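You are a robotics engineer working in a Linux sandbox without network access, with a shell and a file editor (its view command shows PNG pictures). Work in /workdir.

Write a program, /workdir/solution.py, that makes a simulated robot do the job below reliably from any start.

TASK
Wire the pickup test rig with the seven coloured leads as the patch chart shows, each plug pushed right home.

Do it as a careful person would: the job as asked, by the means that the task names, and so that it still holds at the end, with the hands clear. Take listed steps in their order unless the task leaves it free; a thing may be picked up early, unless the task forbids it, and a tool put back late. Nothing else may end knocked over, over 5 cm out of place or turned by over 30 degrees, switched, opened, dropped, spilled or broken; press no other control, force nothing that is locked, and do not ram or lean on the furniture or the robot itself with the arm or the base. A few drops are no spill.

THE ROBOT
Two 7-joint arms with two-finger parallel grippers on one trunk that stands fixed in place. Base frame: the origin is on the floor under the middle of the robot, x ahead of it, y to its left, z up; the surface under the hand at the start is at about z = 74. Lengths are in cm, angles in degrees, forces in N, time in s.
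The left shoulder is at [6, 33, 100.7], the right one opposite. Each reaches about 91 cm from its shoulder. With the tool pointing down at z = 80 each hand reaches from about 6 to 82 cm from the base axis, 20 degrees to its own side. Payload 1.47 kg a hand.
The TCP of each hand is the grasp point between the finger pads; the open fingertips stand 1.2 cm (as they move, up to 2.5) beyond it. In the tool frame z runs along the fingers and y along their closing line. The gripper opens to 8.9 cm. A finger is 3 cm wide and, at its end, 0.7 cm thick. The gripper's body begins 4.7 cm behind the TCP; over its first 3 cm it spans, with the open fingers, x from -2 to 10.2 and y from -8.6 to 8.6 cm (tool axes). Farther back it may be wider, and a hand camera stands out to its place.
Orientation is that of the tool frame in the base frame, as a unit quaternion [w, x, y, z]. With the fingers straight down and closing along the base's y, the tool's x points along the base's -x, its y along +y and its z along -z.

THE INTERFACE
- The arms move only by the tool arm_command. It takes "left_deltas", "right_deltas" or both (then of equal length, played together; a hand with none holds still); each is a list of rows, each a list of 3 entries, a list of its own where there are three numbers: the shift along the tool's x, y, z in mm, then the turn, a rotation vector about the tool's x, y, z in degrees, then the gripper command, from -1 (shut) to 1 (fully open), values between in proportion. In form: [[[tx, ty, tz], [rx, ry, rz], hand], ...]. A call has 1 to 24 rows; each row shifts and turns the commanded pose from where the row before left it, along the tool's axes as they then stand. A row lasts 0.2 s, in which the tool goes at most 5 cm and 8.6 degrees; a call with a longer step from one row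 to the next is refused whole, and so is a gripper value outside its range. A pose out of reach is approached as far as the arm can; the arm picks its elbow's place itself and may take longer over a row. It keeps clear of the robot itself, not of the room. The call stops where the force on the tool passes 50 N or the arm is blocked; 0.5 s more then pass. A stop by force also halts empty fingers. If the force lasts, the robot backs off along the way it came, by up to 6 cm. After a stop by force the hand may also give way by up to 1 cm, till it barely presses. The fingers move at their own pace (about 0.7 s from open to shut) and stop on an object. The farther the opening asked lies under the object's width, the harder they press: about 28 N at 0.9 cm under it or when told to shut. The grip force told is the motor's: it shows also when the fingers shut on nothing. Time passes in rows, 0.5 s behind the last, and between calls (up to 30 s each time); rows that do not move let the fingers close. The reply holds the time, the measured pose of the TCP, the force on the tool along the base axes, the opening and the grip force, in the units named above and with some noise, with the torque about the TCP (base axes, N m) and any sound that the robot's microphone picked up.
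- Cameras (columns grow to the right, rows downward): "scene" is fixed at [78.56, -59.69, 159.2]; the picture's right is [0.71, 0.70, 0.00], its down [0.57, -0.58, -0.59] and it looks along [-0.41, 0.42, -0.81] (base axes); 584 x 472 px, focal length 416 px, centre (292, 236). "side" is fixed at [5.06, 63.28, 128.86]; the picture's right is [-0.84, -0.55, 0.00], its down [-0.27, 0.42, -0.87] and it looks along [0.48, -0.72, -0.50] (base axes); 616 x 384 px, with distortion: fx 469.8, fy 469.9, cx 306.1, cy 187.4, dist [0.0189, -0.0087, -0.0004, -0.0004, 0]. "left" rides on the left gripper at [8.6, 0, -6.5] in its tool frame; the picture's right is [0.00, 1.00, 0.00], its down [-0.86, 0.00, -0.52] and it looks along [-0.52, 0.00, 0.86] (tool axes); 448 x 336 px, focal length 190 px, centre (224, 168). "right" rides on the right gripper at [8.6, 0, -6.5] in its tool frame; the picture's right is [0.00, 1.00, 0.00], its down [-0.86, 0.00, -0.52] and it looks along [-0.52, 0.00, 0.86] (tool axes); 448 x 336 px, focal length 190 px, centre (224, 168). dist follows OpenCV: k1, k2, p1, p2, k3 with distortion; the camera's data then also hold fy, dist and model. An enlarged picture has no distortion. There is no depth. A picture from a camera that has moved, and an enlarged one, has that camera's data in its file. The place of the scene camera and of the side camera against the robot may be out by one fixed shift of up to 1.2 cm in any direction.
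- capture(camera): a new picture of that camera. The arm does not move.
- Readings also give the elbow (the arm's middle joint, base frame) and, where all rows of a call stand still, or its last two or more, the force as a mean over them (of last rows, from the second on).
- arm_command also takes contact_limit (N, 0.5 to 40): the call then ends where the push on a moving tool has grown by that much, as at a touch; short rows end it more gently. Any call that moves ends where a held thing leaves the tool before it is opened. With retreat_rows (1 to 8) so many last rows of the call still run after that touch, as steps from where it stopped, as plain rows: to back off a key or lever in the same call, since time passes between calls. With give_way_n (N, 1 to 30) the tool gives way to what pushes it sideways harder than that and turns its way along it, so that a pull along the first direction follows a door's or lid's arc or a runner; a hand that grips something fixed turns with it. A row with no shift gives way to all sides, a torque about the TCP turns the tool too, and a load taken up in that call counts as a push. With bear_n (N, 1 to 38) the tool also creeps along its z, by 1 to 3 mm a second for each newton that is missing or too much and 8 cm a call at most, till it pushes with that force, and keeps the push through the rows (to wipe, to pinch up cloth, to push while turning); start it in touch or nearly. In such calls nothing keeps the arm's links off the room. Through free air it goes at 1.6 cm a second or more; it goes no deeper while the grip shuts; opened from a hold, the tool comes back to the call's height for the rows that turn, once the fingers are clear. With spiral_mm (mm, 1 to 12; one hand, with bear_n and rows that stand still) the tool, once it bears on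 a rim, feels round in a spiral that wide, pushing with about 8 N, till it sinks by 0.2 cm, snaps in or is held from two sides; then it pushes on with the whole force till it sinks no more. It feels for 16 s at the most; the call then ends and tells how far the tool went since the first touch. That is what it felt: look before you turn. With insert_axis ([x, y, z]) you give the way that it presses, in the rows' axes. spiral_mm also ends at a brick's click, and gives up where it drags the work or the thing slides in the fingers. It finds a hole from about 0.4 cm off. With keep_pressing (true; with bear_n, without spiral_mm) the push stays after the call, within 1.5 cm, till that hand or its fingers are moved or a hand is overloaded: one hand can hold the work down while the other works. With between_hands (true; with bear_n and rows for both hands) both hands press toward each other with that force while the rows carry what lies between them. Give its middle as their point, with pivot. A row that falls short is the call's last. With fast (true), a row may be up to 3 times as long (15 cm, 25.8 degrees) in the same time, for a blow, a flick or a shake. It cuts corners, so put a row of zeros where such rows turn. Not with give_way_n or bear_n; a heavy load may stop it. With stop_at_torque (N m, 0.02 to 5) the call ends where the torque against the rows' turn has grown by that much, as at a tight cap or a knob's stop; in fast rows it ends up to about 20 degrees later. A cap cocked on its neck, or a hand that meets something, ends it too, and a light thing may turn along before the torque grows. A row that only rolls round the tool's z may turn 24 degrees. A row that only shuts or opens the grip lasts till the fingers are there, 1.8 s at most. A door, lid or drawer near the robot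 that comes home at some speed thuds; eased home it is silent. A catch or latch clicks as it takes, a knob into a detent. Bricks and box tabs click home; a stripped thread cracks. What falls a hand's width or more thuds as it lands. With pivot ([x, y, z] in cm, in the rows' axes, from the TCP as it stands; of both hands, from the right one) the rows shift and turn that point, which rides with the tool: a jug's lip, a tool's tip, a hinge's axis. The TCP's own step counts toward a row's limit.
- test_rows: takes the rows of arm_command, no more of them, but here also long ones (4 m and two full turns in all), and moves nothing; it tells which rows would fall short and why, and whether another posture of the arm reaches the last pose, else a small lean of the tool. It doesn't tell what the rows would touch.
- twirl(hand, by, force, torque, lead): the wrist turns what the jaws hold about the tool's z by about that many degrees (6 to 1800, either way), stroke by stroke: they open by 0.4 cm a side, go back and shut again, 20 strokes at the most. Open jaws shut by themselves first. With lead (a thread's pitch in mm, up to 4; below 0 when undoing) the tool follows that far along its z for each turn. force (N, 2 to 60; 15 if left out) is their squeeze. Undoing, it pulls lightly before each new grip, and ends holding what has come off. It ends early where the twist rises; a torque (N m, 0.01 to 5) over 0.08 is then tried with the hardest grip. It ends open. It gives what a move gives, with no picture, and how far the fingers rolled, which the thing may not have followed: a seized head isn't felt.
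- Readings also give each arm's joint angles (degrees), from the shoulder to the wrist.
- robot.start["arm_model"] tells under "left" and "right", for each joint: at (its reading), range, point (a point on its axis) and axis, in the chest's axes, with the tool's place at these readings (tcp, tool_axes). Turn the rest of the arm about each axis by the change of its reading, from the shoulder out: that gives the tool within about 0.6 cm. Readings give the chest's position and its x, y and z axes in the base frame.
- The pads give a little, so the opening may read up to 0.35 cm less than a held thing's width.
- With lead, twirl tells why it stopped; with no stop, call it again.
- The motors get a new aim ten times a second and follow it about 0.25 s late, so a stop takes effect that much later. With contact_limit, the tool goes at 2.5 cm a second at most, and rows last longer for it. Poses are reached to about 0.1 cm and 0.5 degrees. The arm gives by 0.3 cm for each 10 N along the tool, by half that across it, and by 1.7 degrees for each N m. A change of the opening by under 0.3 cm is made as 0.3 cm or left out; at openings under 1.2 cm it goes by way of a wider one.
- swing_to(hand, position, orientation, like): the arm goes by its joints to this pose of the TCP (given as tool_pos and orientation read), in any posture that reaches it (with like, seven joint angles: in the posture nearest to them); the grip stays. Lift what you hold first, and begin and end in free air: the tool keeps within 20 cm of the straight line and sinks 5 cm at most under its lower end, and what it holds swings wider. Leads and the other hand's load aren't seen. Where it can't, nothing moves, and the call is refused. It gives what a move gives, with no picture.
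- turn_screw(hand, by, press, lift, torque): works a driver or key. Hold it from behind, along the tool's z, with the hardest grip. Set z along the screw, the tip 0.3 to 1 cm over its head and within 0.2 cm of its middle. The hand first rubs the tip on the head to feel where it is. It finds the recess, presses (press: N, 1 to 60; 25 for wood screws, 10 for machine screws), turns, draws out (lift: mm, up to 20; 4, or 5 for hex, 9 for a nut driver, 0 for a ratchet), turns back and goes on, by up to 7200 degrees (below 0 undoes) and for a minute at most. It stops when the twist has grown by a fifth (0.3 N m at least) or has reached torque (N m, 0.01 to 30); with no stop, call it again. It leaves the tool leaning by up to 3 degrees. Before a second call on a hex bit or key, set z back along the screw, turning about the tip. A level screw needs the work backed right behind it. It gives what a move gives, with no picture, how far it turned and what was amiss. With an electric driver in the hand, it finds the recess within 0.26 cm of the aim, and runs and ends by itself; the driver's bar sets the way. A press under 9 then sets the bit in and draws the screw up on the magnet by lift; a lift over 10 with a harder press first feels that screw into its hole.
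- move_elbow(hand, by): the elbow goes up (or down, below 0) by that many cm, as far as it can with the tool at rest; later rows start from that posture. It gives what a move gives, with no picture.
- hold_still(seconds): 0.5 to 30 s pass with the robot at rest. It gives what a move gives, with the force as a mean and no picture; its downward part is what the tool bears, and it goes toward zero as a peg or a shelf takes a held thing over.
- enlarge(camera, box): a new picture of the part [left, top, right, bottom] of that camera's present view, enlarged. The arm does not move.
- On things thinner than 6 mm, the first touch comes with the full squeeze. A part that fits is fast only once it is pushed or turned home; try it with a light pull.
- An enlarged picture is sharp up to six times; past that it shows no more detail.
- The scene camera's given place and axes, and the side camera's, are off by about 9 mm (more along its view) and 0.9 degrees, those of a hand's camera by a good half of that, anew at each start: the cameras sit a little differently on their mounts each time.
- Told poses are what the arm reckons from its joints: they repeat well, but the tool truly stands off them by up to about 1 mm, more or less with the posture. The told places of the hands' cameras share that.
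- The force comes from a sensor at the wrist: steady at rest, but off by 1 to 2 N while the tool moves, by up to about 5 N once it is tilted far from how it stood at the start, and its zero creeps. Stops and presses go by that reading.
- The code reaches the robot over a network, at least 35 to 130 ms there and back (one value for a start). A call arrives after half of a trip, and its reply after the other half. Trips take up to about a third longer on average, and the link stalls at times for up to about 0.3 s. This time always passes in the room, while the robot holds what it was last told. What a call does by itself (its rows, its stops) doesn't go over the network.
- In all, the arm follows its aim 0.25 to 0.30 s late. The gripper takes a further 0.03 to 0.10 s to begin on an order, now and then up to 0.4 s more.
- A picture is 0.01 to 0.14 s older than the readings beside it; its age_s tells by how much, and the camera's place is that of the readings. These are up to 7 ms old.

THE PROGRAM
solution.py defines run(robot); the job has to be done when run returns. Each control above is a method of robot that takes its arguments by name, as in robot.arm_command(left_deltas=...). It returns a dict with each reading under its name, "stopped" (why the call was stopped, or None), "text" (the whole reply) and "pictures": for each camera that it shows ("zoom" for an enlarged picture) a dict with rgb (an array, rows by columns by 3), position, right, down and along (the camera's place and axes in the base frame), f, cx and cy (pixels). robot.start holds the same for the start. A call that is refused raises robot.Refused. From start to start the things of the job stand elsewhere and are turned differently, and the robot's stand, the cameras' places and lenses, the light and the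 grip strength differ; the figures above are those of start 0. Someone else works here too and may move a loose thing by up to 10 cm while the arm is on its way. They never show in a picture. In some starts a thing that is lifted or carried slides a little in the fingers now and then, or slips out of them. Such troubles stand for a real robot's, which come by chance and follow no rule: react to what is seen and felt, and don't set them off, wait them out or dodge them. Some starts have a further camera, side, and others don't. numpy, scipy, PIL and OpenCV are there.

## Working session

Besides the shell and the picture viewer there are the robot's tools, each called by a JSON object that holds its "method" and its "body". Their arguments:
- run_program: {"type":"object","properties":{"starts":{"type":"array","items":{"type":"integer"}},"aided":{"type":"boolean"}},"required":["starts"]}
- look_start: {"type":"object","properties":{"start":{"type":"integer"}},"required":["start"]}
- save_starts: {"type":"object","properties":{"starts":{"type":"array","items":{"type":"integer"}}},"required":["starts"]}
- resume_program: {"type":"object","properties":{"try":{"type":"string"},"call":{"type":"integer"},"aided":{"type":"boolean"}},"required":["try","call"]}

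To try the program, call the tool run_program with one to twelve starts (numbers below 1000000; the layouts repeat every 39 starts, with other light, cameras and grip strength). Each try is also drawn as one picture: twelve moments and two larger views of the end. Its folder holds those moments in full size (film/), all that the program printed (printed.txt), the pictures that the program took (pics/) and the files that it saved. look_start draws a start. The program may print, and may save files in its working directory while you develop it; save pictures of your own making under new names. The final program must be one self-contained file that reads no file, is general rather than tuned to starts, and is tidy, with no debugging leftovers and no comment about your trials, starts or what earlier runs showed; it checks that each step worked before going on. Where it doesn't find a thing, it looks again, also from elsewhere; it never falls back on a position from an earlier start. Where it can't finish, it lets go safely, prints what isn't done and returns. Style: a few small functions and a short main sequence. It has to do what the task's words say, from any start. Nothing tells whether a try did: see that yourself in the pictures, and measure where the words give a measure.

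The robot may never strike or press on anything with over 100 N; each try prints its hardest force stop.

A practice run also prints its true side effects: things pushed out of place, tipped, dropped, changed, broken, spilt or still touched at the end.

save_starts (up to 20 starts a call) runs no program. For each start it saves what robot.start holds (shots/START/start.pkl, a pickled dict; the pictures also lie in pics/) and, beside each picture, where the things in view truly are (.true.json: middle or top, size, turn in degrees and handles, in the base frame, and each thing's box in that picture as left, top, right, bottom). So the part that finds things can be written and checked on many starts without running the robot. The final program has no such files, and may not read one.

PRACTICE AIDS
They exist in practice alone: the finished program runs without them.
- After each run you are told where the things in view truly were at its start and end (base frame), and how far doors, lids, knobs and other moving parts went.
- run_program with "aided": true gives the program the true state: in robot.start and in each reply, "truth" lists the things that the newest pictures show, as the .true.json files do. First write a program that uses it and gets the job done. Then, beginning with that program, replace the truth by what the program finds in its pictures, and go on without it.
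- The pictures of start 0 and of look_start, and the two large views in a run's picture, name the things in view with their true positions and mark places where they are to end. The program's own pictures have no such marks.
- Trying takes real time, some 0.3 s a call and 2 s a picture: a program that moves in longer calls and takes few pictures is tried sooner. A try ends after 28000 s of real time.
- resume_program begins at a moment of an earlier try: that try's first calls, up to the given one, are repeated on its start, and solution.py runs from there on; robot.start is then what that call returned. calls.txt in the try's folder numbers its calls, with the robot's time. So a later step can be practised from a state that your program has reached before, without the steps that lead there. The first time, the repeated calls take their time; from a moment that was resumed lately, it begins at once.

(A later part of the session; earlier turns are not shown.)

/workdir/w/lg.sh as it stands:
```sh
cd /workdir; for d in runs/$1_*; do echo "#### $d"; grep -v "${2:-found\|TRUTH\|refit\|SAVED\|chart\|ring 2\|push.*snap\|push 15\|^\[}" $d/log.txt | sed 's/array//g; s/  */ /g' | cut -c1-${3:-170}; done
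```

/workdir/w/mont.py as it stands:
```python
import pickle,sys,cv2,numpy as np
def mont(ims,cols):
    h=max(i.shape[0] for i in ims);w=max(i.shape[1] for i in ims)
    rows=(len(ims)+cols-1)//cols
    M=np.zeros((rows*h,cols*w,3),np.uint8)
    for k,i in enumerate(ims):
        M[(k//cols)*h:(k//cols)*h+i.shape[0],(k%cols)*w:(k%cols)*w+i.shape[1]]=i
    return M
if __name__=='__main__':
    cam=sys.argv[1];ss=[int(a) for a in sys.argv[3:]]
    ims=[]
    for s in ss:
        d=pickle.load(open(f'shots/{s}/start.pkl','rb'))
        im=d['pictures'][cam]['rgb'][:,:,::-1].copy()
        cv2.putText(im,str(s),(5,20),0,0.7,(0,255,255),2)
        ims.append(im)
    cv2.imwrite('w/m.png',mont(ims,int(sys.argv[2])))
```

```bash
cd /workdir; for s in 78 79 80 81 82 83 114 110; do echo "=== $s"; grep -E "PLAN|FAULT|SETBACK|==|stuck|retry|  off|END|WATCH|EMPTY|caught|pick" runs/055_start$s/log.txt | sed 's/\[array.*//' | grep -v "^==" | grep -v "^ pick" | cut -c1-150 ; done; ls runs/055_start114 runs/055_start114/film
```

```text
=== 78
PLAN {'red': ('sight_rim', 2), 'blue': ('bring', 2), 'green': ('feel_for_socket', 2)}
FAULT sight_rim left
   off [ 0.23 -0.42  1.22] None [ 22.2  15.   30.7 125.8 116.1  -0.5  52.6] [ 16.    25.99 127.81]
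   stuck 3.6479573946139396 0.00433845959658745
   retry 
SETBACK the left hand missed the red plug 
SETBACK the red plug does not hang free 
SETBACK the red plug does not hang free 
FAULT bring right
SETBACK the blue plug does not hang free 
FAULT feel_for_socket left
   stuck 3.754818286540015 0.04787478528124816
   retry 
SETBACK the left hand missed the green plug 
   caught left [ 0.2 -3.3 -1.4] [ 0.18 -0.05 -3.3 ] stopped in row 14 (left hand):
   caught right [ 0.1  3.5 -0.8] [-0.15  0.14 -5.71] stopped in row 22 (right hand)
END 14 2715.2
=== 79
PLAN {'green': ('bring', 2), 'purple': ('bring', 2), 'orange': ('feel_for_socket', 2)}
   caught right [-1.3  1.3 -1.7] [-0.02  0.05 -1.1 ] stopped in row 7 (right hand):
FAULT bring left
SETBACK the green plug does not hang free 
   caught right [0.4 0.9 0.1] [-0.34  0.28 -8.25] stopped in row 8 (right hand):
FAULT feel_for_socket left
   off [-0.37 -1.13  1.73] None [ 11.8  31.4  34.8 118.6  15.1  -4.4 139.9] [ 23.9   26.19 123.5 ]
SETBACK the left hand did not get there: out of reach 
   stuck 3.0785746450056166 0.18618576671314516
   retry 
   stuck 3.483488584032216 0.7742072869010185
   retry 
   stuck 2.596920890830461 -0.007862850076853622
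   retry 
   stuck 2.726829727620327 0.01383883274390803
   retry 
   stuck 2.379074643093446 0.135613559674993
   retry 
SETBACK the orange plug does not go into socket 4 
   stuck 1.9055977587734816 -1.0099806971058514
   retry 
   stuck 1.9387031976650633 -0.9487620095166672
   retry 
   stuck 2.9739784094640953 -0.08496499730308062
   retry 
   stuck 2.939130703644537 -0.13285209450237814
   retry 
   stuck 1.881958462671534 -0.9208282424277164
   retry 
SETBACK the orange plug does not go into socket 4 
   stuck 2.877411733424566 -0.21055182548804216
   retry 
   stuck 3.1332293239059226 -0.04495569467310266
   retry 
   stuck 2.0373819274388723 -0.8376886971828165
FAULT bring left
SETBACK the purple plug does not hang free 
END 14 3173.1
=== 80
PLAN {'orange': ('carry', 1), 'white': ('catch', 2), 'yellow': ('carry', 2)}
   caught left [ 1.9 -4.1 -0.9] [-0.18 -0.05 -4.44] stopped in row 17 (left hand):
   caught left [ 1.7 -3.7 -1.9] [-1.77 -0.09 -7.23] stopped in row 11 (left hand):
FAULT carry left
SETBACK the yellow plug does not go into socket 5 
SETBACK the yellow plug does not hang free 
   caught left [ 1.1 -1.4 -2.9] [ 0.06 -0.   -2.62] stopped in row 12 (left hand):
FAULT catch right
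SETBACK the white plug does not hang free 
FAULT carry left
SETBACK the orange plug does not go into socket 4 
END 14 2431.3
=== 81
PLAN {'yellow': ('dangle', 1), 'blue': ('feel_for_socket', 1), 'red': ('catch', 2)}
FAULT catch left
SETBACK the red plug does not hang free 
FAULT feel_for_socket right
SETBACK the right hand did not get there: out of reach 
FAULT dangle right
SETBACK the yellow plug does not hang free 
   caught left [ 0.8 -1.3 -1.2] [ 0.07  0.07 -3.03] stopped in row 13 (left hand):
END 14 2218.1
=== 82
PLAN {'yellow': ('catch', 2), 'orange': ('carry', 2), 'blue': ('sight_rim', 2)}
   caught right [-1.   1.1 -1.4] [ 0.07  0.1  -1.68] stopped in row 9 (right hand):
FAULT sight_rim left
   stuck 3.587409914496149 -0.1104050874100253
   retry 
SETBACK the left hand missed the blue plug 
SETBACK the hands did not get there: out of reach 
   caught right [-1.1  0.8 -2. ] [-0.03  0.06 -1.53] stopped in row 8 (right hand):
FAULT catch left
SETBACK the yellow plug does not hang free 
   caught right [-0.7  3.2 -1.7] [-0.17  0.31 -9.05] stopped in row 10 (right hand)
   caught right [-1.7  2.1 -1.9] [-0.14  0.34 -8.55] stopped in row 9 (right hand):
   caught left [ 1.1  0.  -1.7] [ 0.18  0.07 -3.25] stopped in row 14 (left hand):
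   caught right [-0.7  2.1 -0.3] [-0.24  0.1  -4.92] stopped in row 20 (right hand)
FAULT carry left
SETBACK the orange plug does not go into socket 4 
END 14 2388.1
=== 83
PLAN {'blue': ('carry', 1), 'red': ('dangle', 2), 'white': ('bring', 2)}
FAULT dangle right
   retry 
SETBACK the right hand did not get there: out of reach 
FAULT carry right
   retry 
SETBACK the right hand did not get there: out of reach 
   off [0.35 0.52 1.59] None [ 12.7  32.2  33.5 110.1  43.6  20.2  88.7] [ 24.21 -25.91 123.21]
   stuck 2.2192676274476213 -1.3194863830278631
   caught left [-0.7 -0.4  0.7] [ 0.    0.03 -2.94] stopped in row 13 (left hand):
FAULT bring left
SETBACK the white plug does not hang free 
SETBACK the white lead is not in sight 
   caught right [-1.   2.7 -0.4] [-0.16  0.23 -5.67] stopped in row 22 (right hand)
END 14 2575.1
=== 114
PLAN {'orange': ('dangle', 1), 'green': ('sight_rim', 1), 'white': ('feel_for_socket', 1)}
   caught right [-1.7  2.1 -2.6] [ 0.04  0.07 -1.3 ] stopped in row 8 (right hand):
FAULT sight_rim right
   stuck 3.9046682697697292 -0.10164931124536038
   retry 
SETBACK the right hand missed the green plug 
SETBACK the green plug does not hang free 
SETBACK the green plug does not hang free 
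   stuck 2.891712628095405 -0.07452866874725389
   retry 
   stuck 2.828720256869147 -0.028213628894603097
   retry 
   stuck 2.643534171515057 0.06043290407426481
   retry 
   stuck 2.650322052642636 0.0652958522799983
   retry 
   stuck 2.617826180397131 0.08534615487601868
   retry 
SETBACK the green plug does not go into socket D 
   stuck 2.6742239192507498 -0.07497113150720493
   retry 
   stuck 2.748936854204345 -0.07492468937042293
   retry 
   stuck 2.7499645730624707 -0.07497113150720493
   retry 
   stuck 2.883751336875349 -0.028213628894603097
   retry 
   stuck 2.867840590682107 0.018542082299341758
   retry 
SETBACK the green plug does not go into socket D 
   stuck 2.771856634884884 -0.051592165617360033
   retry 
   stuck 2.814522168424432 -0.031817225401952885
   retry 
   stuck 2.5458776889164767 0.018542082299341758
   retry 
   stuck 2.845927155411701 0.08867196253806993
   retry 
   stuck 2.8614681460699387 0.15879696991121062
   retry 
   off [-0.06 -0.38 -1.27] None [ 2.7 35.5 13.7 96.7 42.3 46.3 74.7] [ 27.11 -30.68 121.58]
SETBACK the right hand did not get there: out of reach 
FAULT feel_for_socket left
SETBACK the white plug does not go into socket 6 
SETBACK the white plug does not hang free 
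   caught right [-2.   3.9 -1.9] [-0.3   0.13 -5.49] stopped in row 22 (right hand)
FAULT dangle right
SETBACK the orange plug does not hang free 
SETBACK the orange lead is not in sight 
SETBACK the orange lead is not in sight 
SETBACK the orange lead is not in sight 
SETBACK the orange lead is not in sight 
SETBACK the orange lead is not in sight 
WATCHDOG -1
=== 110
PLAN {'orange': ('dangle', 1), 'white': ('dangle', 2), 'blue': ('catch', 2)}
FAULT catch left
SETBACK the blue plug does not hang free 
   off [-0.66  0.26 -1.06] stopped in row 15 (right hand): the held thing left the tool; the commanded pose is now the measured one [26.6  4.1 15.8 90
SETBACK the right hand did not get there: stopped in row 15 (right hand): the held thing left the tool; the commanded pose is now the measured one 
SETBACK the blue lead is not in sight 
SETBACK the blue lead is not in sight 
SETBACK the blue lead is not in sight 
SETBACK the blue lead is not in sight 
FAULT dangle right
   off [0.34 0.42 1.6 ] None [-29.3  40.4  52.5 110.   15.3  33.1  89.6] [ 26.71 -39.78 120.9 ]
   stuck 0.9516273007842813 -1.4738555558031416
   retry 
   stuck 0.8263573047503314 -1.4503841021625747
   retry 
   stuck 1.1063691908413347 -1.4922907741130362
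   retry 
   stuck 0.8767316001918317 -1.4738555558031416
   retry 
   stuck 0.8222154877903307 -1.4454245686832774
   retry 
SETBACK the white plug does not go into socket E 
   caught right [-2.   4.  -0.9] [-0.4   0.25 -6.45] stopped in row 24 (right hand)
   caught right [-2.   3.4 -1.7] [-2.06  0.51 -8.68] stopped in row 9 (right hand):
FAULT dangle right
SETBACK the orange plug does not hang free 
SETBACK the orange lead is not in sight 
SETBACK the orange lead is not in sight 
SETBACK the orange lead is not in sight 
SETBACK the orange lead is not in sight 
SETBACK the orange lead is not in sight 
WATCHDOG -1
runs/055_start114:
calls.txt
film
film.png
log.txt
pics
printed.txt
solution.py
state_2083.2.pkl
state_2699.1.pkl
state_315.3.pkl
state_3736.1.pkl
state_599.0.pkl
state_74.8.pkl
state_869.5.pkl

runs/055_start114/film:
00_0s.png
01_82s.png
02_175s.png
03_353s.png
04_676s.png
05_926s.png
06_1426s.png
07_1950s.png
08_2527s.png
09_2951s.png
10_3444s.png
11_3828s.png
```

View /workdir/runs/055_start110/film.png

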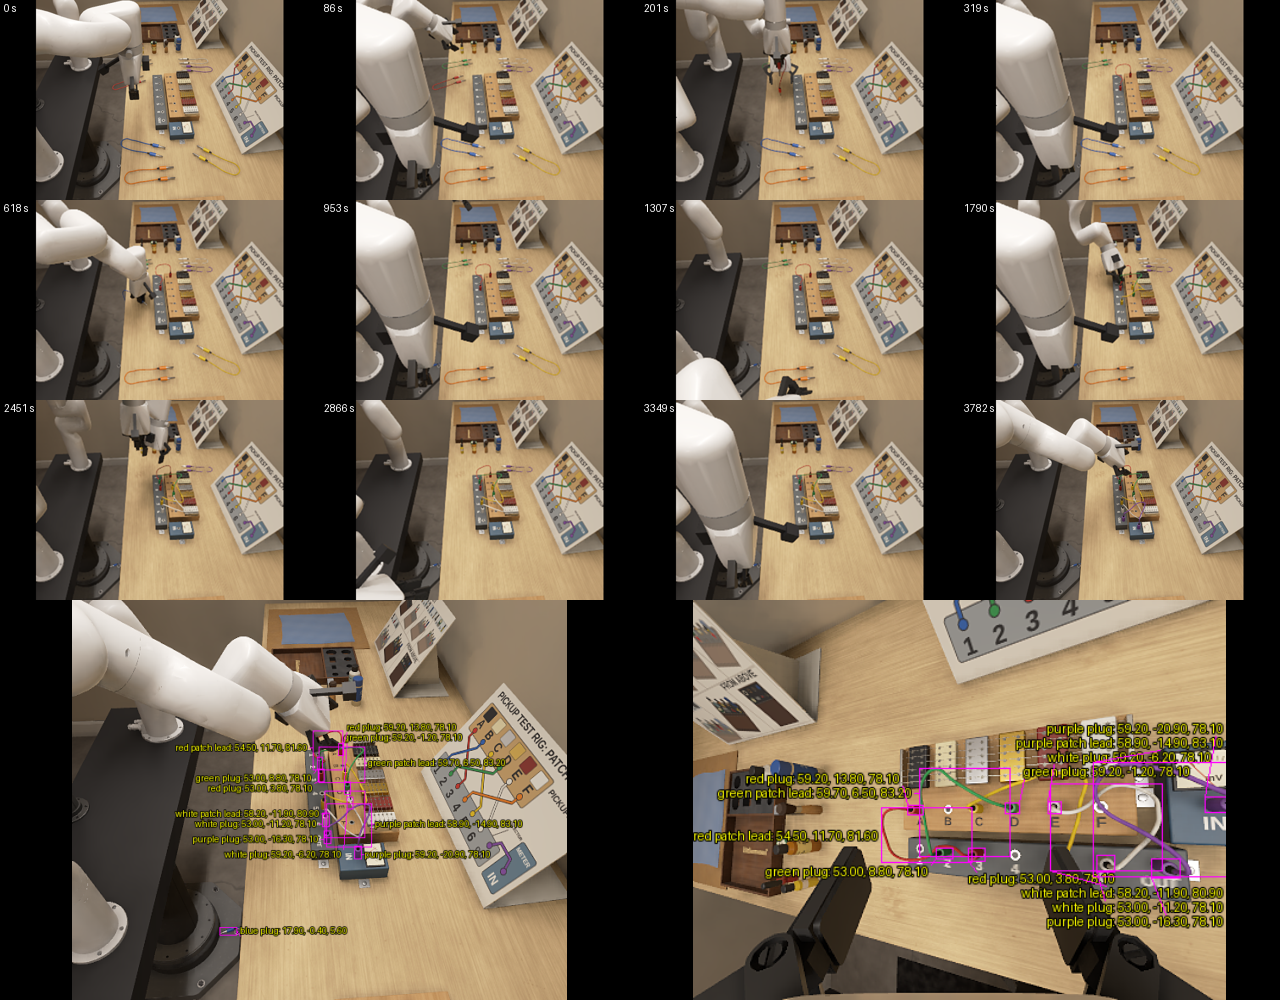

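```bash
cd /workdir; cat runs/055_start110/printed.txt | head -40; sed -n '/== green/,$p' runs/055_start114/log.txt | cut -c1-160 | sed -n 1,70p
```

```text
Setback: the blue plug does not hang free.
Setback: the right hand did not get there: stopped in row 15 (right hand): the held thing left the tool; the commanded pose is now the measured one.
Setback: the blue lead is not in sight.
Setback: the blue lead is not in sight.
Setback: the blue lead is not in sight.
Setback: the blue lead is not in sight.
Setback: the white plug does not go into socket E.
Setback: the orange plug does not hang free.
Setback: the orange lead is not in sight.
Setback: the orange lead is not in sight.
Setback: the orange lead is not in sight.
Setback: the orange lead is not in sight.
Setback: the orange lead is not in sight.
Traceback (most recent call last):
  File "solution.py", line 1423, in run
    _run(robot)
    ~~~~^^^^^^^
  File "solution.py", line 1379, in run
    wire(bench, lead)
    ~~~~^^^^^^^^^^^^^
  File "solution.py", line 1408, in wire
    return _wire(bench, lead)
  File "solution.py", line 1341, in wire
    connect(bench, *lead, slack=2.5 + 2 * (attempt % 3))
    ~~~~~~~^^^^^^^^^^^^^^^^^^^^^^^^^^^^^^^^^^^^^^^^^^^^^
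  File "solution.py", line 1220, in connect
    take_both_ends(bench, colour, slack)
    ~~~~~~~~~~~~~~^^^^^^^^^^^^^^^^^^^^^^
  File "solution.py", line 1016, in take_both_ends
    holder = pick_up(bench, colour)
  File "solution.py", line 927, in pick_up
    plugs, clutter = locate(bench, colour)
                     ~~~~~~^^^^^^^^^^^^^^^
  File "solution.py", line 845, in locate
    views = views_of(bench, place, 38, 1.7)
  File "solution.py", line 817, in views_of
== green 2 D 08:42:04
SAVED 869.5
   found green 0.13 [45.69 28.66 74.64] [0.82 0.57 0.02]
   found green 0.14 [48.04 25.22 74.65] [ 0.83  0.56 -0.03]
 pick left -0.2 [-10.06  16.69  -3.14] [ 0.83  0.56 -0.  ] [1. 0. 0.] [-0.  0. -1.]
   refit 0.13 [ 0.01 -0.02 -0.16] [-0.  0. -0.]
   joints right [-28. -21.  -1.] [-8. 14. 50.]
   found green 0.09 [48.21 -3.43 80.19] [-0.03  0.09 -1.  ]
 hangs right [-0.39 -0.93 -0.15] [-0.03  0.09 -1.  ] 90 0 [-18.  24.  45.]
   marks [ 1.35 -1.35  4.33] [0.85 0.88 0.94 0.41]
   hold right [-0.09  0.07 -0.01  0.04]
   joints left [-18.  20.  45.] [-20.  16.  64.]
   found green 0.08 [48.32  2.15 80.62] [ 0.11  0.02 -0.99]
 hangs left [-0.27 -0.35  0.28] [ 0.11  0.02 -0.99] 90 0 [-21.  26.  48.]
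   marks [ 1.33 -1.4   4.3 ] [0.92 0.76 0.92 0.39]
   hold left [-0.13 -0.01  0.    0.01]
   marks [ 1.38 -1.35  4.33] [0.8  0.82 0.86 0.33]
   hold right [-0.1  -0.    0.    0.02]
FAULT sight_rim right
   ring 2 [-0.11  0.06  0.  ] 0.55 [ 0.35 -0.27 -0.  ]
   probes 1 [[-0.14,0.02,-1.24]]
   push 15 -2.72 [-2.9 -0.5 15. ] 0.0 
   last 17 -0.02 [-0.7 -0.1 17.1] 0.0 
   stuck 3.9046682697697292 -0.10164931124536038
   retry 
SETBACK the right hand missed the green plug [array([-39.,  17.,  68., 118.,  31.,  41.,  94.]), array([-20.,  48.,  43.,  97.,  15.,  37.,  88.])] [array(1.4),
   joints right [-31. -21.   1.] [-4. 11. 44.]
SETBACK the green plug does not hang free [array([ -4.,  11.,  44.,  92.,  -8.,  80., 131.]), array([-28.,  31.,  59.,  98., -10.,  70.,  82.])] [array(1.4), ar
   joints right [-29. -21.  -0.] [-3. 11. 42.]
SETBACK the green plug does not hang free [array([ -3.,  11.,  42.,  92.,  -7.,  80., 130.]), array([-28.,  30.,  59.,  98., -10.,  69.,  82.])] [array(1.4), ar
   found green 0.12 [49.23 -1.05 74.89] [-0.77  0.64  0.06]
 pick right -0.2 [-8.87 -9.58 -3.14] [-0.77  0.64  0.  ] [1. 0. 0.] [-0. -0. -1.]
   refit 0.11 [ 0.01  0.01 -0.17] [-0. -0. -0.]
   joints left [-28. -21.  -1.] [28.  9.  8.]
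   found green 0.15 [45.51  1.2  80.81] [ 0.32 -0.32 -0.89]
 hangs left [-3.09 -1.3   0.48] [ 0.32 -0.32 -0.89] 90 0 [-20.  26.  48.]
   marks [ 1.28 -1.43  4.3 ] [0.91 0.79 0.8  0.28]
   hold left [-0.14  0.07 -0.02 -0.01]
   joints right [21. 15.  4.] [-105.  -12.  135.]
   found green 0.11 [49.22 -2.31 81.52] [-0.53  0.31 -0.79]
 hangs right [0.62 0.19 1.19] [-0.53  0.31 -0.79] 110 0 [15. 18.  6.]
   marks [ 1.28 -1.43  4.25] [0.84 0.75 0.85 0.28]
   hold right [-0.16  0.07 -0.01  0.04]
   marks [ 1.33 -1.35  4.33] [0.83 0.79 0.84 0.26]
   hold right [-0.08  0.15 -0.02  0.05]
   ring 2 [-0.21 -0.02 -0.  ] 0.19 [ 0.12 -0.07 -0.  ]
   probes 1 [[-0.18,0.03,-1.09]]
   push 15 -0.92 [-2.1 -0.8 13.7] 1.4 
   push 19 -0.87 [-2.  -0.6 18. ] 1.4 
   last 17 -0.01 [-1.1 -0.1 15.3] 1.4 
   marks [ 1.65 -1.35  4.28] [0.8  0.81 0.52 0.28]
   hold right [-0.07 -0.73 -0.05 -0.93]
   stuck 2.891712628095405 -0.07452866874725389
   retry 
   marks [ 1.35 -1.33  4.23] [0.77 0.79 0.8  0.25]
   hold right [-0.09  0.12  0.02  0.22]
   ring 2 [-0.18 -0.05 -0.  ] 0.15 [ 0.1  -0.08  0.  ]
   probes 1 [[-0.06,0.02,-1.1]]
   push 15 -0.99 [-3.5 -0.8 13.4] 1.4 
   push 19 -0.71 [-2.8 -1.1 18.5] 1.4 
   last 17 0.0 [-2.1  0.1 17.1] 1.4 
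   marks [ 1.73 -1.28  4.45] [0.63 0.87 0.46 0.18]
   hold right [-0.03  0.   -0.   -0.  ]
   stuck 2.828720256869147 -0.028213628894603097
   retry 
   marks [ 1.53 -1.15  4.35] [0.89 0.79 0.77 0.24]
   hold right [0.06 0.11 0.04 0.26]
   ring 1 [-0.16 -0.09  0.  ] -0.0 [0. 0. 0.]
   probes 4 [[-0.12,0.05,0.03],[-0.32,0.06,0.06],[-0.25,-0.14,0.08],[0.13,0.07,-1.02]]
   push 15 -0.89 [-3.   0.2 13.9] 1.37 
```

```bash
cd /workdir; for r in 04 050 051 052 053 054; do grep -H "SETBACK" runs/${r}*/log.txt 2>/dev/null | sed 's/\[array.*//; s#runs/##; s#/log.txt##' | cut -c1-150; done | tail -50; ls runs | sed 's/_.*//' | uniq -c | tail -20; python3 w/st_push.py 055 | tail -30
```

```text
046_start50:SETBACK the left hand did not get there: stopped in row 8 (left hand): the arm was blocked (forearm on something outside); the commanded p
046_start50:SETBACK the hands did not get there: stopped in row 3 (left hand): the arm was blocked (forearm on something outside); the commanded pose 
046_start50:SETBACK the hands did not get there: stopped in row 2 (left hand): the arm was blocked (forearm on something outside); the commanded pose 
046_start50:SETBACK the red plug does not go into socket A 
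046_start50:SETBACK the red plug does not go into socket 3 
046_start50:SETBACK the right hand did not get there: stopped in row 5 (right hand): the force on the tool passed its limit at 50 N (the readings are 
046_start50:SETBACK the right hand did not get there: out of reach 
046_start50:SETBACK the right hand did not get there: out of reach 
046_start50:SETBACK the right hand did not get there: out of reach 
046_start50:SETBACK the red plug does not hang free 
046_start50:SETBACK the red plug does not hang free 
046_start50:SETBACK the red plug does not hang free 
046_start50:SETBACK the red plug does not hang free 
046_start50:SETBACK the red plug does not hang free 
046_start50:SETBACK the red plug does not hang free 
046_start59:SETBACK the yellow plug does not go into socket C 
046_start63:SETBACK the purple plug does not go into socket OUT 
046_start63:SETBACK the purple plug does not go into socket OUT 
046_start63:SETBACK the purple plug does not hang free 
046_start63:SETBACK the purple plug does not hang free 
046_start63:SETBACK the purple plug does not hang free 
046_start63:SETBACK the purple plug does not hang free 
046_start63:SETBACK the purple plug does not hang free 
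046_start63:SETBACK the purple plug does not hang free 
046_start63:SETBACK the purple plug does not hang free 
046_start63:SETBACK the purple plug does not hang free 
046_start63:SETBACK the purple plug does not hang free 
046_start63:SETBACK the purple plug does not hang free 
046_start64:SETBACK the green plug does not go into socket D 
046_start64:SETBACK the green plug does not go into socket D 
046_start64:SETBACK the green plug does not go into socket D 
046_start64:SETBACK the green plug does not go into socket D 
046_start64:SETBACK the green plug does not go into socket D 
046_start64:SETBACK the green plug does not go into socket D 
046_start64:SETBACK something stands in the way to the white plug 
046_start64:SETBACK something stands in the way to the white plug 
046_start64:SETBACK the green plug does not hang free 
049_start50:SETBACK the right hand did not get there: out of reach
049_start50:SETBACK the left hand did not get there: out of reach
054_start74:SETBACK the left hand missed the white plug 
054_start75:SETBACK the left hand cannot reach socket OUT 
054_start75:SETBACK the left hand cannot reach socket OUT 
054_start75:SETBACK the left hand cannot reach socket OUT 
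054_start77:SETBACK the white plug does not go into socket E 
      3 036
      3 037
      8 038
     10 039
      1 040
      1 041
      1 042
      1 043
      1 044
      1 045
     10 046
      1 047
      1 048
      1 049
      6 050
      1 051
      1 052
      1 053
     10 054
      8 055
112
final [-3.14 -3.14 -3.11 -3.08 -3.03 -3.   -2.96 -2.82  0.35]
dab [-1.21 -1.19 -1.17 -1.13 -1.09 -1.05 -0.97 -0.76 -0.66]
travel [-2.43 -2.22 -2.06 -1.99 -1.95 -1.91 -1.88 -1.82  1.52]
Counter({(15, 19): 95, (15, 19, 23): 12, (15,): 2, (15, 19, 23, 27): 1, (15, 19, 16, 22, 28): 1, (15, 19, 23, 27, 16): 1})
055_start110 r D -0.89 -2.96 -2.07 15:-0.23/13.8 19:-0.67/8.8 23:-1.17/23.2*
/055_start78 r A -0.89 -2.99 -2.1 15:-0.17/15.0 19:-0.03/18.3 23:-0.79/10.3 27:-1.12/27.9*
/055_start78 r B -0.88 -2.94 -2.06 15:-0.37/10.9 19:-1.19/8.8 23:-0.5/23.5*
/055_start78 l 1 -0.88 -3.03 -2.15 15:-0.2/18.9 19:-0.12/21.9 23:-1.87/25.0*
/055_start78 r F -1.1 -2.92 -1.82 15:-0.77/14.6 19:-1.08/19.7*
/055_start79 r B -1.02 -3.05 -2.03 15:-0.81/14.2 19:-0.17/17.4 23:-1.06/22.9*
/055_start79 l 6 -1.08 -3.11 -2.03 15:-0.74/14.2 19:-0.22/18.9 23:-1.08/22.3*
/055_start79 l 4 -1.17 0.35 1.52 15:-0.89/14.3 19:-0.65/19.5 16:-0.28/16.0 22:-0.06/22.4 28:-0.41/28.2*
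/055_start80 l 1 -1.05 -3.12 -2.07 15:-0.26/15.3 19:-0.36/16.7 23:-1.46/23.5*
/055_start80 r F -1.13 -3.03 -1.9 15:-0.74/14.8 19:-0.12/18.5 23:-1.05/23.4*
/055_start80 r F -1.07 -3.05 -1.98 15:-0.74/15.0 19:-0.18/18.6 23:-1.06/21.9*
/055_start81 r D -0.83 -2.79 -1.96 15:-0.77/14.1 19:-0.28/10.1 23:-0.89/23.1*
/055_start82 l 1 -0.66 -3.02 -2.36 15:-1.09/13.6 19:-0.23/16.4 23:-1.05/23.0*
/055_start82 r C -1.01 -2.98 -1.97 15:-0.74/13.7 19:-0.13/18.6 23:-1.11/23.9*
/055_start82 l 2 -1.18 -3.01 -1.83 15:-0.68/12.5 19:-0.19/18.4 23:-0.96/24.0*
/055_start83 r B -1.11 0.18 1.29 15:-1.04/13.5 19:-0.06/17.9 23:-0.02/22.6 27:-0.04/26.5 16:-1.02/15.1*
```

```bash
cd /workdir; grep -n -i "force\|stopped" runs/055_start78/calls.txt | grep -i "50\|passes" | head; head -5 runs/055_start78/calls.txt | cut -c1-300; sed -n '/== orange/,/== purple/p' runs/055_start79/log.txt | cut -c1-150 | sed -n 14,60p
```

```text
1 0.8 s arm_command
2 3.8 s swing_to
3 5.0 s arm_command
4 8.2 s swing_to
5 8.3 s test_rows
 hangs right [0.11 0.32 0.47] [ 0.1  -0.01 -1.  ] 90 0 [-18.  13.  43.]
   marks [ 1.47 -1.28  4.38] [0.94 0.82 0.98 0.37]
   hold right [-0.06 -0.13  0.03 -0.01]
   marks [ 1.45 -1.25  4.33] [0.87 0.8  0.73 0.23]
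   hold right [-0.03  0.01  0.02  0.11]
   ring 2 [-0.08 -0.05 -0.  ] -0.02 [-0.01 -0.   -0.  ]
   probes 2 [[-0.15,-0.07,-0.02],[0.05,-0.13,-1.09]]
   push 15 -0.84 [-1.6  0.4 14.9] 1.4 
   push 19 -1.04 [-0.6  1.6 18.1] 1.4 snap
   last 17 0.0 [ 0.1  1.9 16. ] 1.4 snap
   tip right F -90 [ 0.05 -0.11 -2.94] [-32.  33.  35. 113.  32.  44.  64.]
   base 
   marks [ 1.33 -1.38  4.3 ] [0.91 0.86 0.83 0.27]
   hold left [-0.12  0.04 -0.    0.02]
   ring 2 [0.07 0.11 0.  ] -0.09 [-0.06 -0.01 -0.  ]
FAULT feel_for_socket left
   off [-0.37 -1.13  1.73] None [ 11.8  31.4  34.8 118.6  15.1  -4.4 139.9] [ 23.9   26.19 123.5 ]
SETBACK the left hand did not get there: out of reach [array([ 24.,  31.,  25., 114.,  56.,  -1., 106.]), array([-29., -21.,  -0., 114.,  -0.,  87., -
   pull [-2.2  0.2 -7.9] 1.4 None
   pull [-3.6  1.1 -8.3] 1.4 None
   pull [-5.6  0.7 -0.3] 1.4 pop
   pull [-4.7  1.3 -1.3] 1.4 None
   joints left [11.  8. 18.] [-4.  0. 43.]
   best only 0.38
   best only 0.38
   found orange 0.25 [43.17  1.71 81.04] [ 0.34 -0.53 -0.78]
 hangs left [-0.39 -0.75  4.74] [ 0.34 -0.53 -0.78] 90 4 [-1. 11. 25.]
   marks [ 1.4  -1.28  4.25] [0.94 0.84 0.91 0.35]
   hold left [-0.06  0.08  0.03  0.23]
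   marks [ 1.53 -1.18  4.42] [0.9  0.83 0.79 0.23]
   hold right [0.05 0.02 0.02 0.1 ]
   ring 2 [-0.07 -0.03 -0.  ] -0.01 [-0.01 -0.02  0.  ]
   probes 1 [[0.08,-0.12,-1.01]]
   push 15 -0.92 [-2.2  1.1 14.6] 1.4 
   push 19 -1.02 [-2.9  0.1 19.9] 1.4 snap
   last 17 0.0 [ 0.3  1.9 15.8] 1.4 snap
   tip right F -90 [ 0.1  -0.11 -2.93] [-16.  30.  17. 111.  44.  50.  57.]
   base 
   marks [ 1.35 -1.3   4.17] [0.92 0.84 0.8  0.27]
   hold left [-0.08  0.15  0.04  0.32]
   ring 2 [ 0.05  0.11 -0.  ] 0.05 [0.03 0.04 0.  ]
   probes 4 [[-0.18,-0.03,-0.32],[-0.5,0.03,-0.14],[-0.09,-0.01,-0.28],[-0.15,0.02,-1.06]]
   push 15 -0.87 [-2.3  4.1 13.3] 1.4 
   push 19 -0.85 [-0.6  1.8 16.4] 1.4 
   last 17 -0.04 [ 0.8 -0.5 15.8] 1.4 
   marks [ 1.6  -1.02  4.12] [0.83 0.86 0.09 0.02]
   hold left [0.19 0.22 0.03 0.34]
```

```bash
cd /workdir; cat w/ms.py w/mi.py w/mb.py; sed -n '/== white/,/== orange/p' runs/055_start110/log.txt | cut -c1-150 | sed -n 1,60p
```

```text
# montage of scene-camera snaps (and optionally others) of a run: ms.py RUN cols width slice [all]
import sys,glob,os,json
sys.path.insert(0,'/workdir/w')
from mont import *
d=sorted(glob.glob('/workdir/runs/*'))[-1] if sys.argv[1]=='-' else sorted(glob.glob(f'/workdir/runs/{sys.argv[1]}*'))[0]
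cols=int(sys.argv[2]);W=int(sys.argv[3])
fs=sorted([f for f in glob.glob(d+'/pics/*.png') if '/000_' not in f],key=lambda f:int(os.path.basename(f).split('_')[0]))
if len(sys.argv)<6:fs=[f for f in fs if json.load(open(f[:-3]+'json')).get('position',[0,0,999])[2]>140] 
n=len(fs);fs=eval('fs['+sys.argv[4]+']');ims=[]
for f in fs:
    im=cv2.imread(f);im=cv2.resize(im,(W,int(im.shape[0]*W/im.shape[1])),interpolation=cv2.INTER_AREA)
    cv2.putText(im,os.path.basename(f)[:-4],(3,14),0,0.5,(0,255,255),1);ims.append(im)
cv2.imwrite('/workdir/w/m.png',mont(ims,cols));print(d,n)
# montage of given picture numbers: mi.py RUN cols width a-b,c,...
import sys,glob,os
sys.path.insert(0,'/workdir/w')
from mont import *
d=sorted(glob.glob('/workdir/runs/*'))[-1] if sys.argv[1]=='-' else sorted(glob.glob(f'/workdir/runs/{sys.argv[1]}*'))[0]
cols=int(sys.argv[2]);W=int(sys.argv[3]);ims=[]
fs=sorted(glob.glob(d+'/pics/*.png'),key=lambda f:int(os.path.basename(f).split('_')[0]))
for r in sys.argv[4].split(','):
    a,b=(r.split('-')*2)[:2]
    for f in fs:
        if int(a)<=int(os.path.basename(f).split('_')[0])<=int(b):
            im=cv2.imread(f);im=cv2.resize(im,(W,int(im.shape[0]*W/im.shape[1])),interpolation=cv2.INTER_AREA)
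            cv2.putText(im,os.path.basename(f)[:-4],(3,14),0,0.5,(0,255,255),1);ims.append(im)
cv2.imwrite('/workdir/w/m.png',mont(ims,cols));print(d,len(ims))
# montage of the base pictures of runs: mb.py RUN
import sys,glob,os,json
sys.path.insert(0,'/workdir/w')
from mont import *
ims=[]
for d in sorted(glob.glob(f'/workdir/runs/{sys.argv[1]}*')):
    fs=sorted([f for f in glob.glob(d+'/pics/*.png') if '/000_' not in f],key=lambda f:int(os.path.basename(f).split('_')[0]))
    row=[]
    for f in fs:
        j=json.load(open(f[:-3]+'json'))
        if 571<j.get('f',0)<574:
            im=cv2.imread(f)[50:170,164:284][::-1,::-1].copy();cv2.putText(im,d.split('start')[1]+':'+os.path.basename(f).split('_')[0],(2,11),0,0.4,(0,255,255),1);row.append(im)
    row+= [np.zeros((120,120,3),np.uint8)]*((-len(row))%14);ims+=row
cv2.imwrite('/workdir/w/m.png',mont(ims,14));print(len(ims))
== white 6 E 08:49:51
SAVED 1816.5
   found white 0.11 [71.05 34.54 74.76] [-1.    0.02  0.  ]
   found white 0.12 [70.96 30.36 74.76] [-1.    0.02 -0.02]
 pick left -0.2 [17.8  16.5  -3.14] [-1.    0.02 -0.  ] [1. 0. 0.] [-0. -0. -1.]
   refit 0.08 [ 0.01 -0.02  0.02] [ 0. -0. -0.]
   joints right [-29. -21.  -1.] [-113.   -1.  152.]
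   found white 0.05 [44.63 -2.9  80.28] [ 0.05  0.09 -0.99]
 hangs right [ 0.9  -0.38 -0.04] [ 0.05  0.09 -0.99] 90 0 [-26.  15.  52.]
   marks [ 1.25 -1.43  4.17] [0.62 0.8  0.94 0.39]
   hold right [-0.17  0.07  0.02  0.16]
FAULT dangle right
   joints left [-97. -14. 123.] [-63. -33.  81.]
   found white 0.04 [43.91  1.06 80.15] [-0.11 -0.   -0.99]
 hangs left [ 0.19 -1.42 -0.16] [-0.11 -0.   -0.99] 90 0 [-116.  -14.  134.]
   marks [ 1.45 -1.35  4.33] [0.67 0.7  0.93 0.37]
   hold left [-0.15 -0.06  0.   -0.05]
   marks [ 0.17 -2.53  2.9 ] [0.69 0.11 0.51 0.19]
   hold right [-1.2  0.  -0.   0. ]
   ring 2 [-0.01 -0.11  0.  ] 0.03 [ 0.02  0.05 -0.  ]
   off [0.34 0.42 1.6 ] None [-29.3  40.4  52.5 110.   15.3  33.1  89.6] [ 26.71 -39.78 120.9 ]
   probes 1 [[0.21,-0.12,-1.2]]
   push 15 -0.01 [-0.9  1.7 14.8] 1.36 
   push 19 0.0 [-0.9  1.3 17.8] 1.36 
   push 23 0.0 [-1.5  0.5 22.5] 1.36 
   push 27 -0.01 [-0.8  1.2 26.7] 1.36 
   last 17 0.0 [-0.8  0.1 18. ] 1.36 
   marks [-0.05 -2.83  2.17] [0.61 0.97 0.59 0.  ]
   hold right [-1.47 -0.   -0.   -0.01]
   stuck 0.9516273007842813 -1.4738555558031416
   retry 
   marks [-0.08 -2.85  2.55] [0.34 0.87 0.64 0.18]
   hold right [-1.5  -0.   -0.   -0.01]
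   ring 2 [-0.01 -0.09  0.  ] -0.04 [-0.03  0.02 -0.  ]
   probes 3 [[0.17,-0.14,-0.26],[-0.0,-0.14,-0.17],[0.31,-0.1,-0.74]]
   push 15 -0.04 [-0.9  1.5 14.6] 1.36 
   last 17 -0.01 [-1.6  1.1 16.6] 1.36 
   marks [-0.05 -2.8   2.  ] [0.61 0.97 0.63 0.05]
   hold right [-1.45 -0.   -0.   -0.01]
   stuck 0.8263573047503314 -1.4503841021625747
   retry 
   marks [-0.02 -2.8   2.6 ] [0.31 0.86 0.73 0.27]
   hold right [-1.53  0.28  0.08  0.62]
   ring 2 [ 0.   -0.08 -0.  ] -0.0 [-0.    0.01  0.  ]
   probes 5 [[0.17,-0.07,-0.19],[0.47,-0.11,-0.18],[0.26,-0.21,-0.18],[0.31,0.04,-0.18],[-0.34,-0.14,-0.92]]
   push 15 -0.07 [-1.   2.2 15. ] 1.36 
   push 19 -0.04 [-0.2  2.7 17.2] 1.36 
   push 23 -0.06 [-1.3  1.9 22.3] 1.36 
   push 27 -0.01 [-2.7  0.8 28.6] 1.36 
   last 17 0.0 [ 1.3  2.2 16. ] 1.36 
   marks [-0.12 -2.85  1.85] [0.96 0.89 0.52 0.19]
   hold right [-1.49 -0.04 -0.   -0.04]
   stuck 1.1063691908413347 -1.4922907741130362
   retry 
   marks [-0.05 -2.83  2.6 ] [0.35 0.83 0.64 0.16]
   hold right [-1.47 -0.   -0.   -0.01]
   ring 2 [-0.01 -0.08  0.  ] 0.01 [ 0.01 -0.   -0.  ]
   probes 1 [[0.21,-0.09,-0.82]]
   push 15 -0.03 [-1.5  0.1 15.1] 1.36 
   push 19 -0.02 [-0.6  1.1 17.6] 1.36 
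```

```bash
cd /workdir; cat > w/st_slide.py <<'E'
import re,glob,sys,numpy as np
for r in sys.argv[1:]:
  for d in sorted(glob.glob(f'/workdir/runs/{r}_*')):
    last={};out=[]
    for l in open(d+'/log.txt'):
        if l.startswith(' hangs'): last.pop(l.split()[1],None)
        if l.startswith('   push') or l.startswith('   pull') : last_push=True
        m=re.match(r'   hold (\w+) \[(.*)\]',l)
        if m:
            v=np.array(m[2].split(),float)
            if m[1] in last and last[m[1]] is not None:
                out.append(v-last[m[1]]); last[m[1]]=None
            elif m[1] not in last: last[m[1]]=v
    out=np.array(out)
    if len(out): print(d[-12:],len(out),np.abs(out).max(0).round(2))
E
python3 w/st_slide.py 046 050 054; grep -l "has moved" runs/0[345]*/log.txt; grep -h "moved\|slid\|slip" runs/0[45]*/printed.txt | sort | uniq -c
```

```text
050_start102 14 [0.06 0.22 0.02 0.14]
/050_start65 14 [0.07 0.08 0.04 0.09]
/050_start66 14 [0.27 0.14 0.04 0.26]
/050_start67 14 [0.16 0.19 0.02 0.25]
/050_start89 14 [0.05 0.21 0.06 0.26]
/050_start99 14 [0.07 0.1  0.03 0.15]
/054_start68 14 [0.14 0.09 0.04 0.19]
/054_start69 14 [0.09 0.09 0.04 0.16]
/054_start70 14 [0.04 0.11 0.02 0.1 ]
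/054_start71 14 [0.08 0.13 0.03 0.22]
/054_start72 14 [0.08 0.15 0.02 0.13]
/054_start73 14 [0.05 0.15 0.02 0.22]
/054_start74 14 [0.05 0.1  0.01 0.09]
/054_start75 14 [0.11 0.22 0.03 0.14]
/054_start76 14 [0.12 0.13 0.03 0.21]
/054_start77 15 [1.47 0.1  0.03 0.22]
runs/038_start47/log.txt
```

```bash
cd /workdir; sed -n '/== white/,/== orange/p' runs/054_start77/log.txt | cut -c1-130 | sed -n 1,200p | grep -v "marks\|found"; grep -B8 -A8 "has moved" runs/038_start47/log.txt | cut -c1-140
```

```text
== white 6 E 08:06:48
SAVED 977.8
 pick left -0.2 [ 4.32 16.97 -3.14] [-0.97  0.25 -0.  ] [1. 0. 0.] [-0. -0. -1.]
   refit 0.08 [-0.03  0.   -0.05] [-0.  0. -0.]
 hangs right [ 0.69 -0.84  0.06] [ 0.06  0.09 -0.99] 90 0
   hold right [-0.15  0.09  0.03  0.21]
 hangs left [ 0.3  -0.33  0.64] [-0.08 -0.   -1.  ] 90 0
   hold left [-0.18  0.    0.    0.  ]
   hold right [-1.62 -0.01 -0.   -0.01]
SETBACK the white plug does not go into socket E [array([ 31.,  -4.,   5., 130.,  53.,  40.,  89.]), array([-37.,  12.,  50., 119.
 hangs right [-0.91  0.51  0.62] [ 0.07  0.41 -0.91] 150 0
   hold right [-0.2   0.11  0.03  0.25]
   hold right [-0.24  0.09  0.03  0.22]
   ring 1 [-0.13 -0.03  0.  ] -0.0 [0. 0. 0.]
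   probes 1 [[0.01,-0.05,-1.12]]
   push 15 -0.87 [-2.3 -1.4 14.9] 1.4 
   push 19 -1.01 [-0.7  0.  17.8] 1.4 snap
   tip right E -90 [ 0.04 -0.03 -2.98] [-24.  28.  40. 123.  43.  33.  64.]
   base 
   hold left [-0.13  0.08  0.03  0.2 ]
   ring 2 [-0.04 -0.03  0.  ] -0.0 [-0.   -0.01  0.  ]
   probes 2 [[-0.11,0.13,-0.24],[-0.01,0.03,-1.12]]
   push 15 -0.9 [-1.8 -0.2 13.9] 1.35 
   push 19 -1.04 [-1.5  0.7 19. ] 1.35 snap
   tip left 6 120 [ 0.03  0.02 -3.07] [ 30.  36.  28. 115.  48. -11. 117.]
   base 
== orange 4 F 08:09:32
   push 22 -1.09 [-0.6  1.2 22. ] 0.72 snap
   tip left 2 120 [ 0.08  0.03 -1.13] [-15.  32.  55. 131.  36.  -8. 108.]
== white 6 E 04:46:53
SAVED 278.3
   found white 0.1 0.37 [58.93 25.76 74.81] [-1.    0.    0.07]
   found white 0.1 0.38 [58.96 21.6  74.77] [-1.   -0.    0.03]
 pick left -0.2 [ 5.71 17.98 -3.14] [-1. -0.  0.] [1. 0. 0.] [-0.  0. -1.]
   refit 0.53 [0.03 0.05 0.08] [-0.   -0.01 -0.  ]
SETBACK the white plug has moved [array([   0.,   25.,   13.,  110.,   -8.,   47., -163.]), array([-29., -21.,  -0., 114.,   0.,  87., -29.]
   found white 0.1 0.38 [58.96 21.6  74.74] [-1.   -0.    0.07]
   found white 0.1 0.38 [58.95 25.77 74.77] [-1.    0.    0.05]
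 pick left -0.2 [ 5.72 17.98 -3.14] [-1. -0.  0.] [1. 0. 0.] [-0.  0. -1.]
   refit 0.53 [0.03 0.04 0.06] [-0.01 -0.01 -0.  ]
SETBACK the white plug has moved [array([  -1.,   24.,   14.,  110.,   -8.,   47., -162.]), array([-29., -21.,  -1., 114.,  -0.,  87., -29.]
   found white 0.09 0.36 [58.95 25.77 74.8 ] [-1.    0.    0.05]
   found white 0.09 0.37 [58.96 21.59 74.77] [-1.   -0.    0.06]
 pick left -0.2 [ 5.72 17.97 -3.14] [-1. -0.  0.] [1. 0. 0.] [-0.  0. -1.]
   refit 0.5 [ 0.02 -0.06  0.09] [-0.    0.01 -0.  ]
SETBACK the white plug has moved [array([  -1.,   24.,   14.,  110.,   -8.,   46., -163.]), array([-28., -21.,  -1., 114.,  -0.,  87., -29.]
   found white 0.09 0.38 [58.97 21.59 74.77] [-1.   -0.01  0.03]
   found white 0.09 0.37 [58.94 25.76 74.79] [-1.    0.    0.06]
 pick left -0.2 [ 5.72 17.97 -3.14] [-1.   -0.01  0.  ] [1. 0. 0.] [-0.  0. -1.]
   refit 0.5 [-0.05 -0.    0.08] [ 0.  0. -0.]
SETBACK the white plug does not hang free [array([-18.,   1.,  57.,  96.,  -1.,  83., 129.]), array([-28.,  16.,  54., 110.,   4.,  65.,  74
GIVEN UP white
END 2 491.3
```

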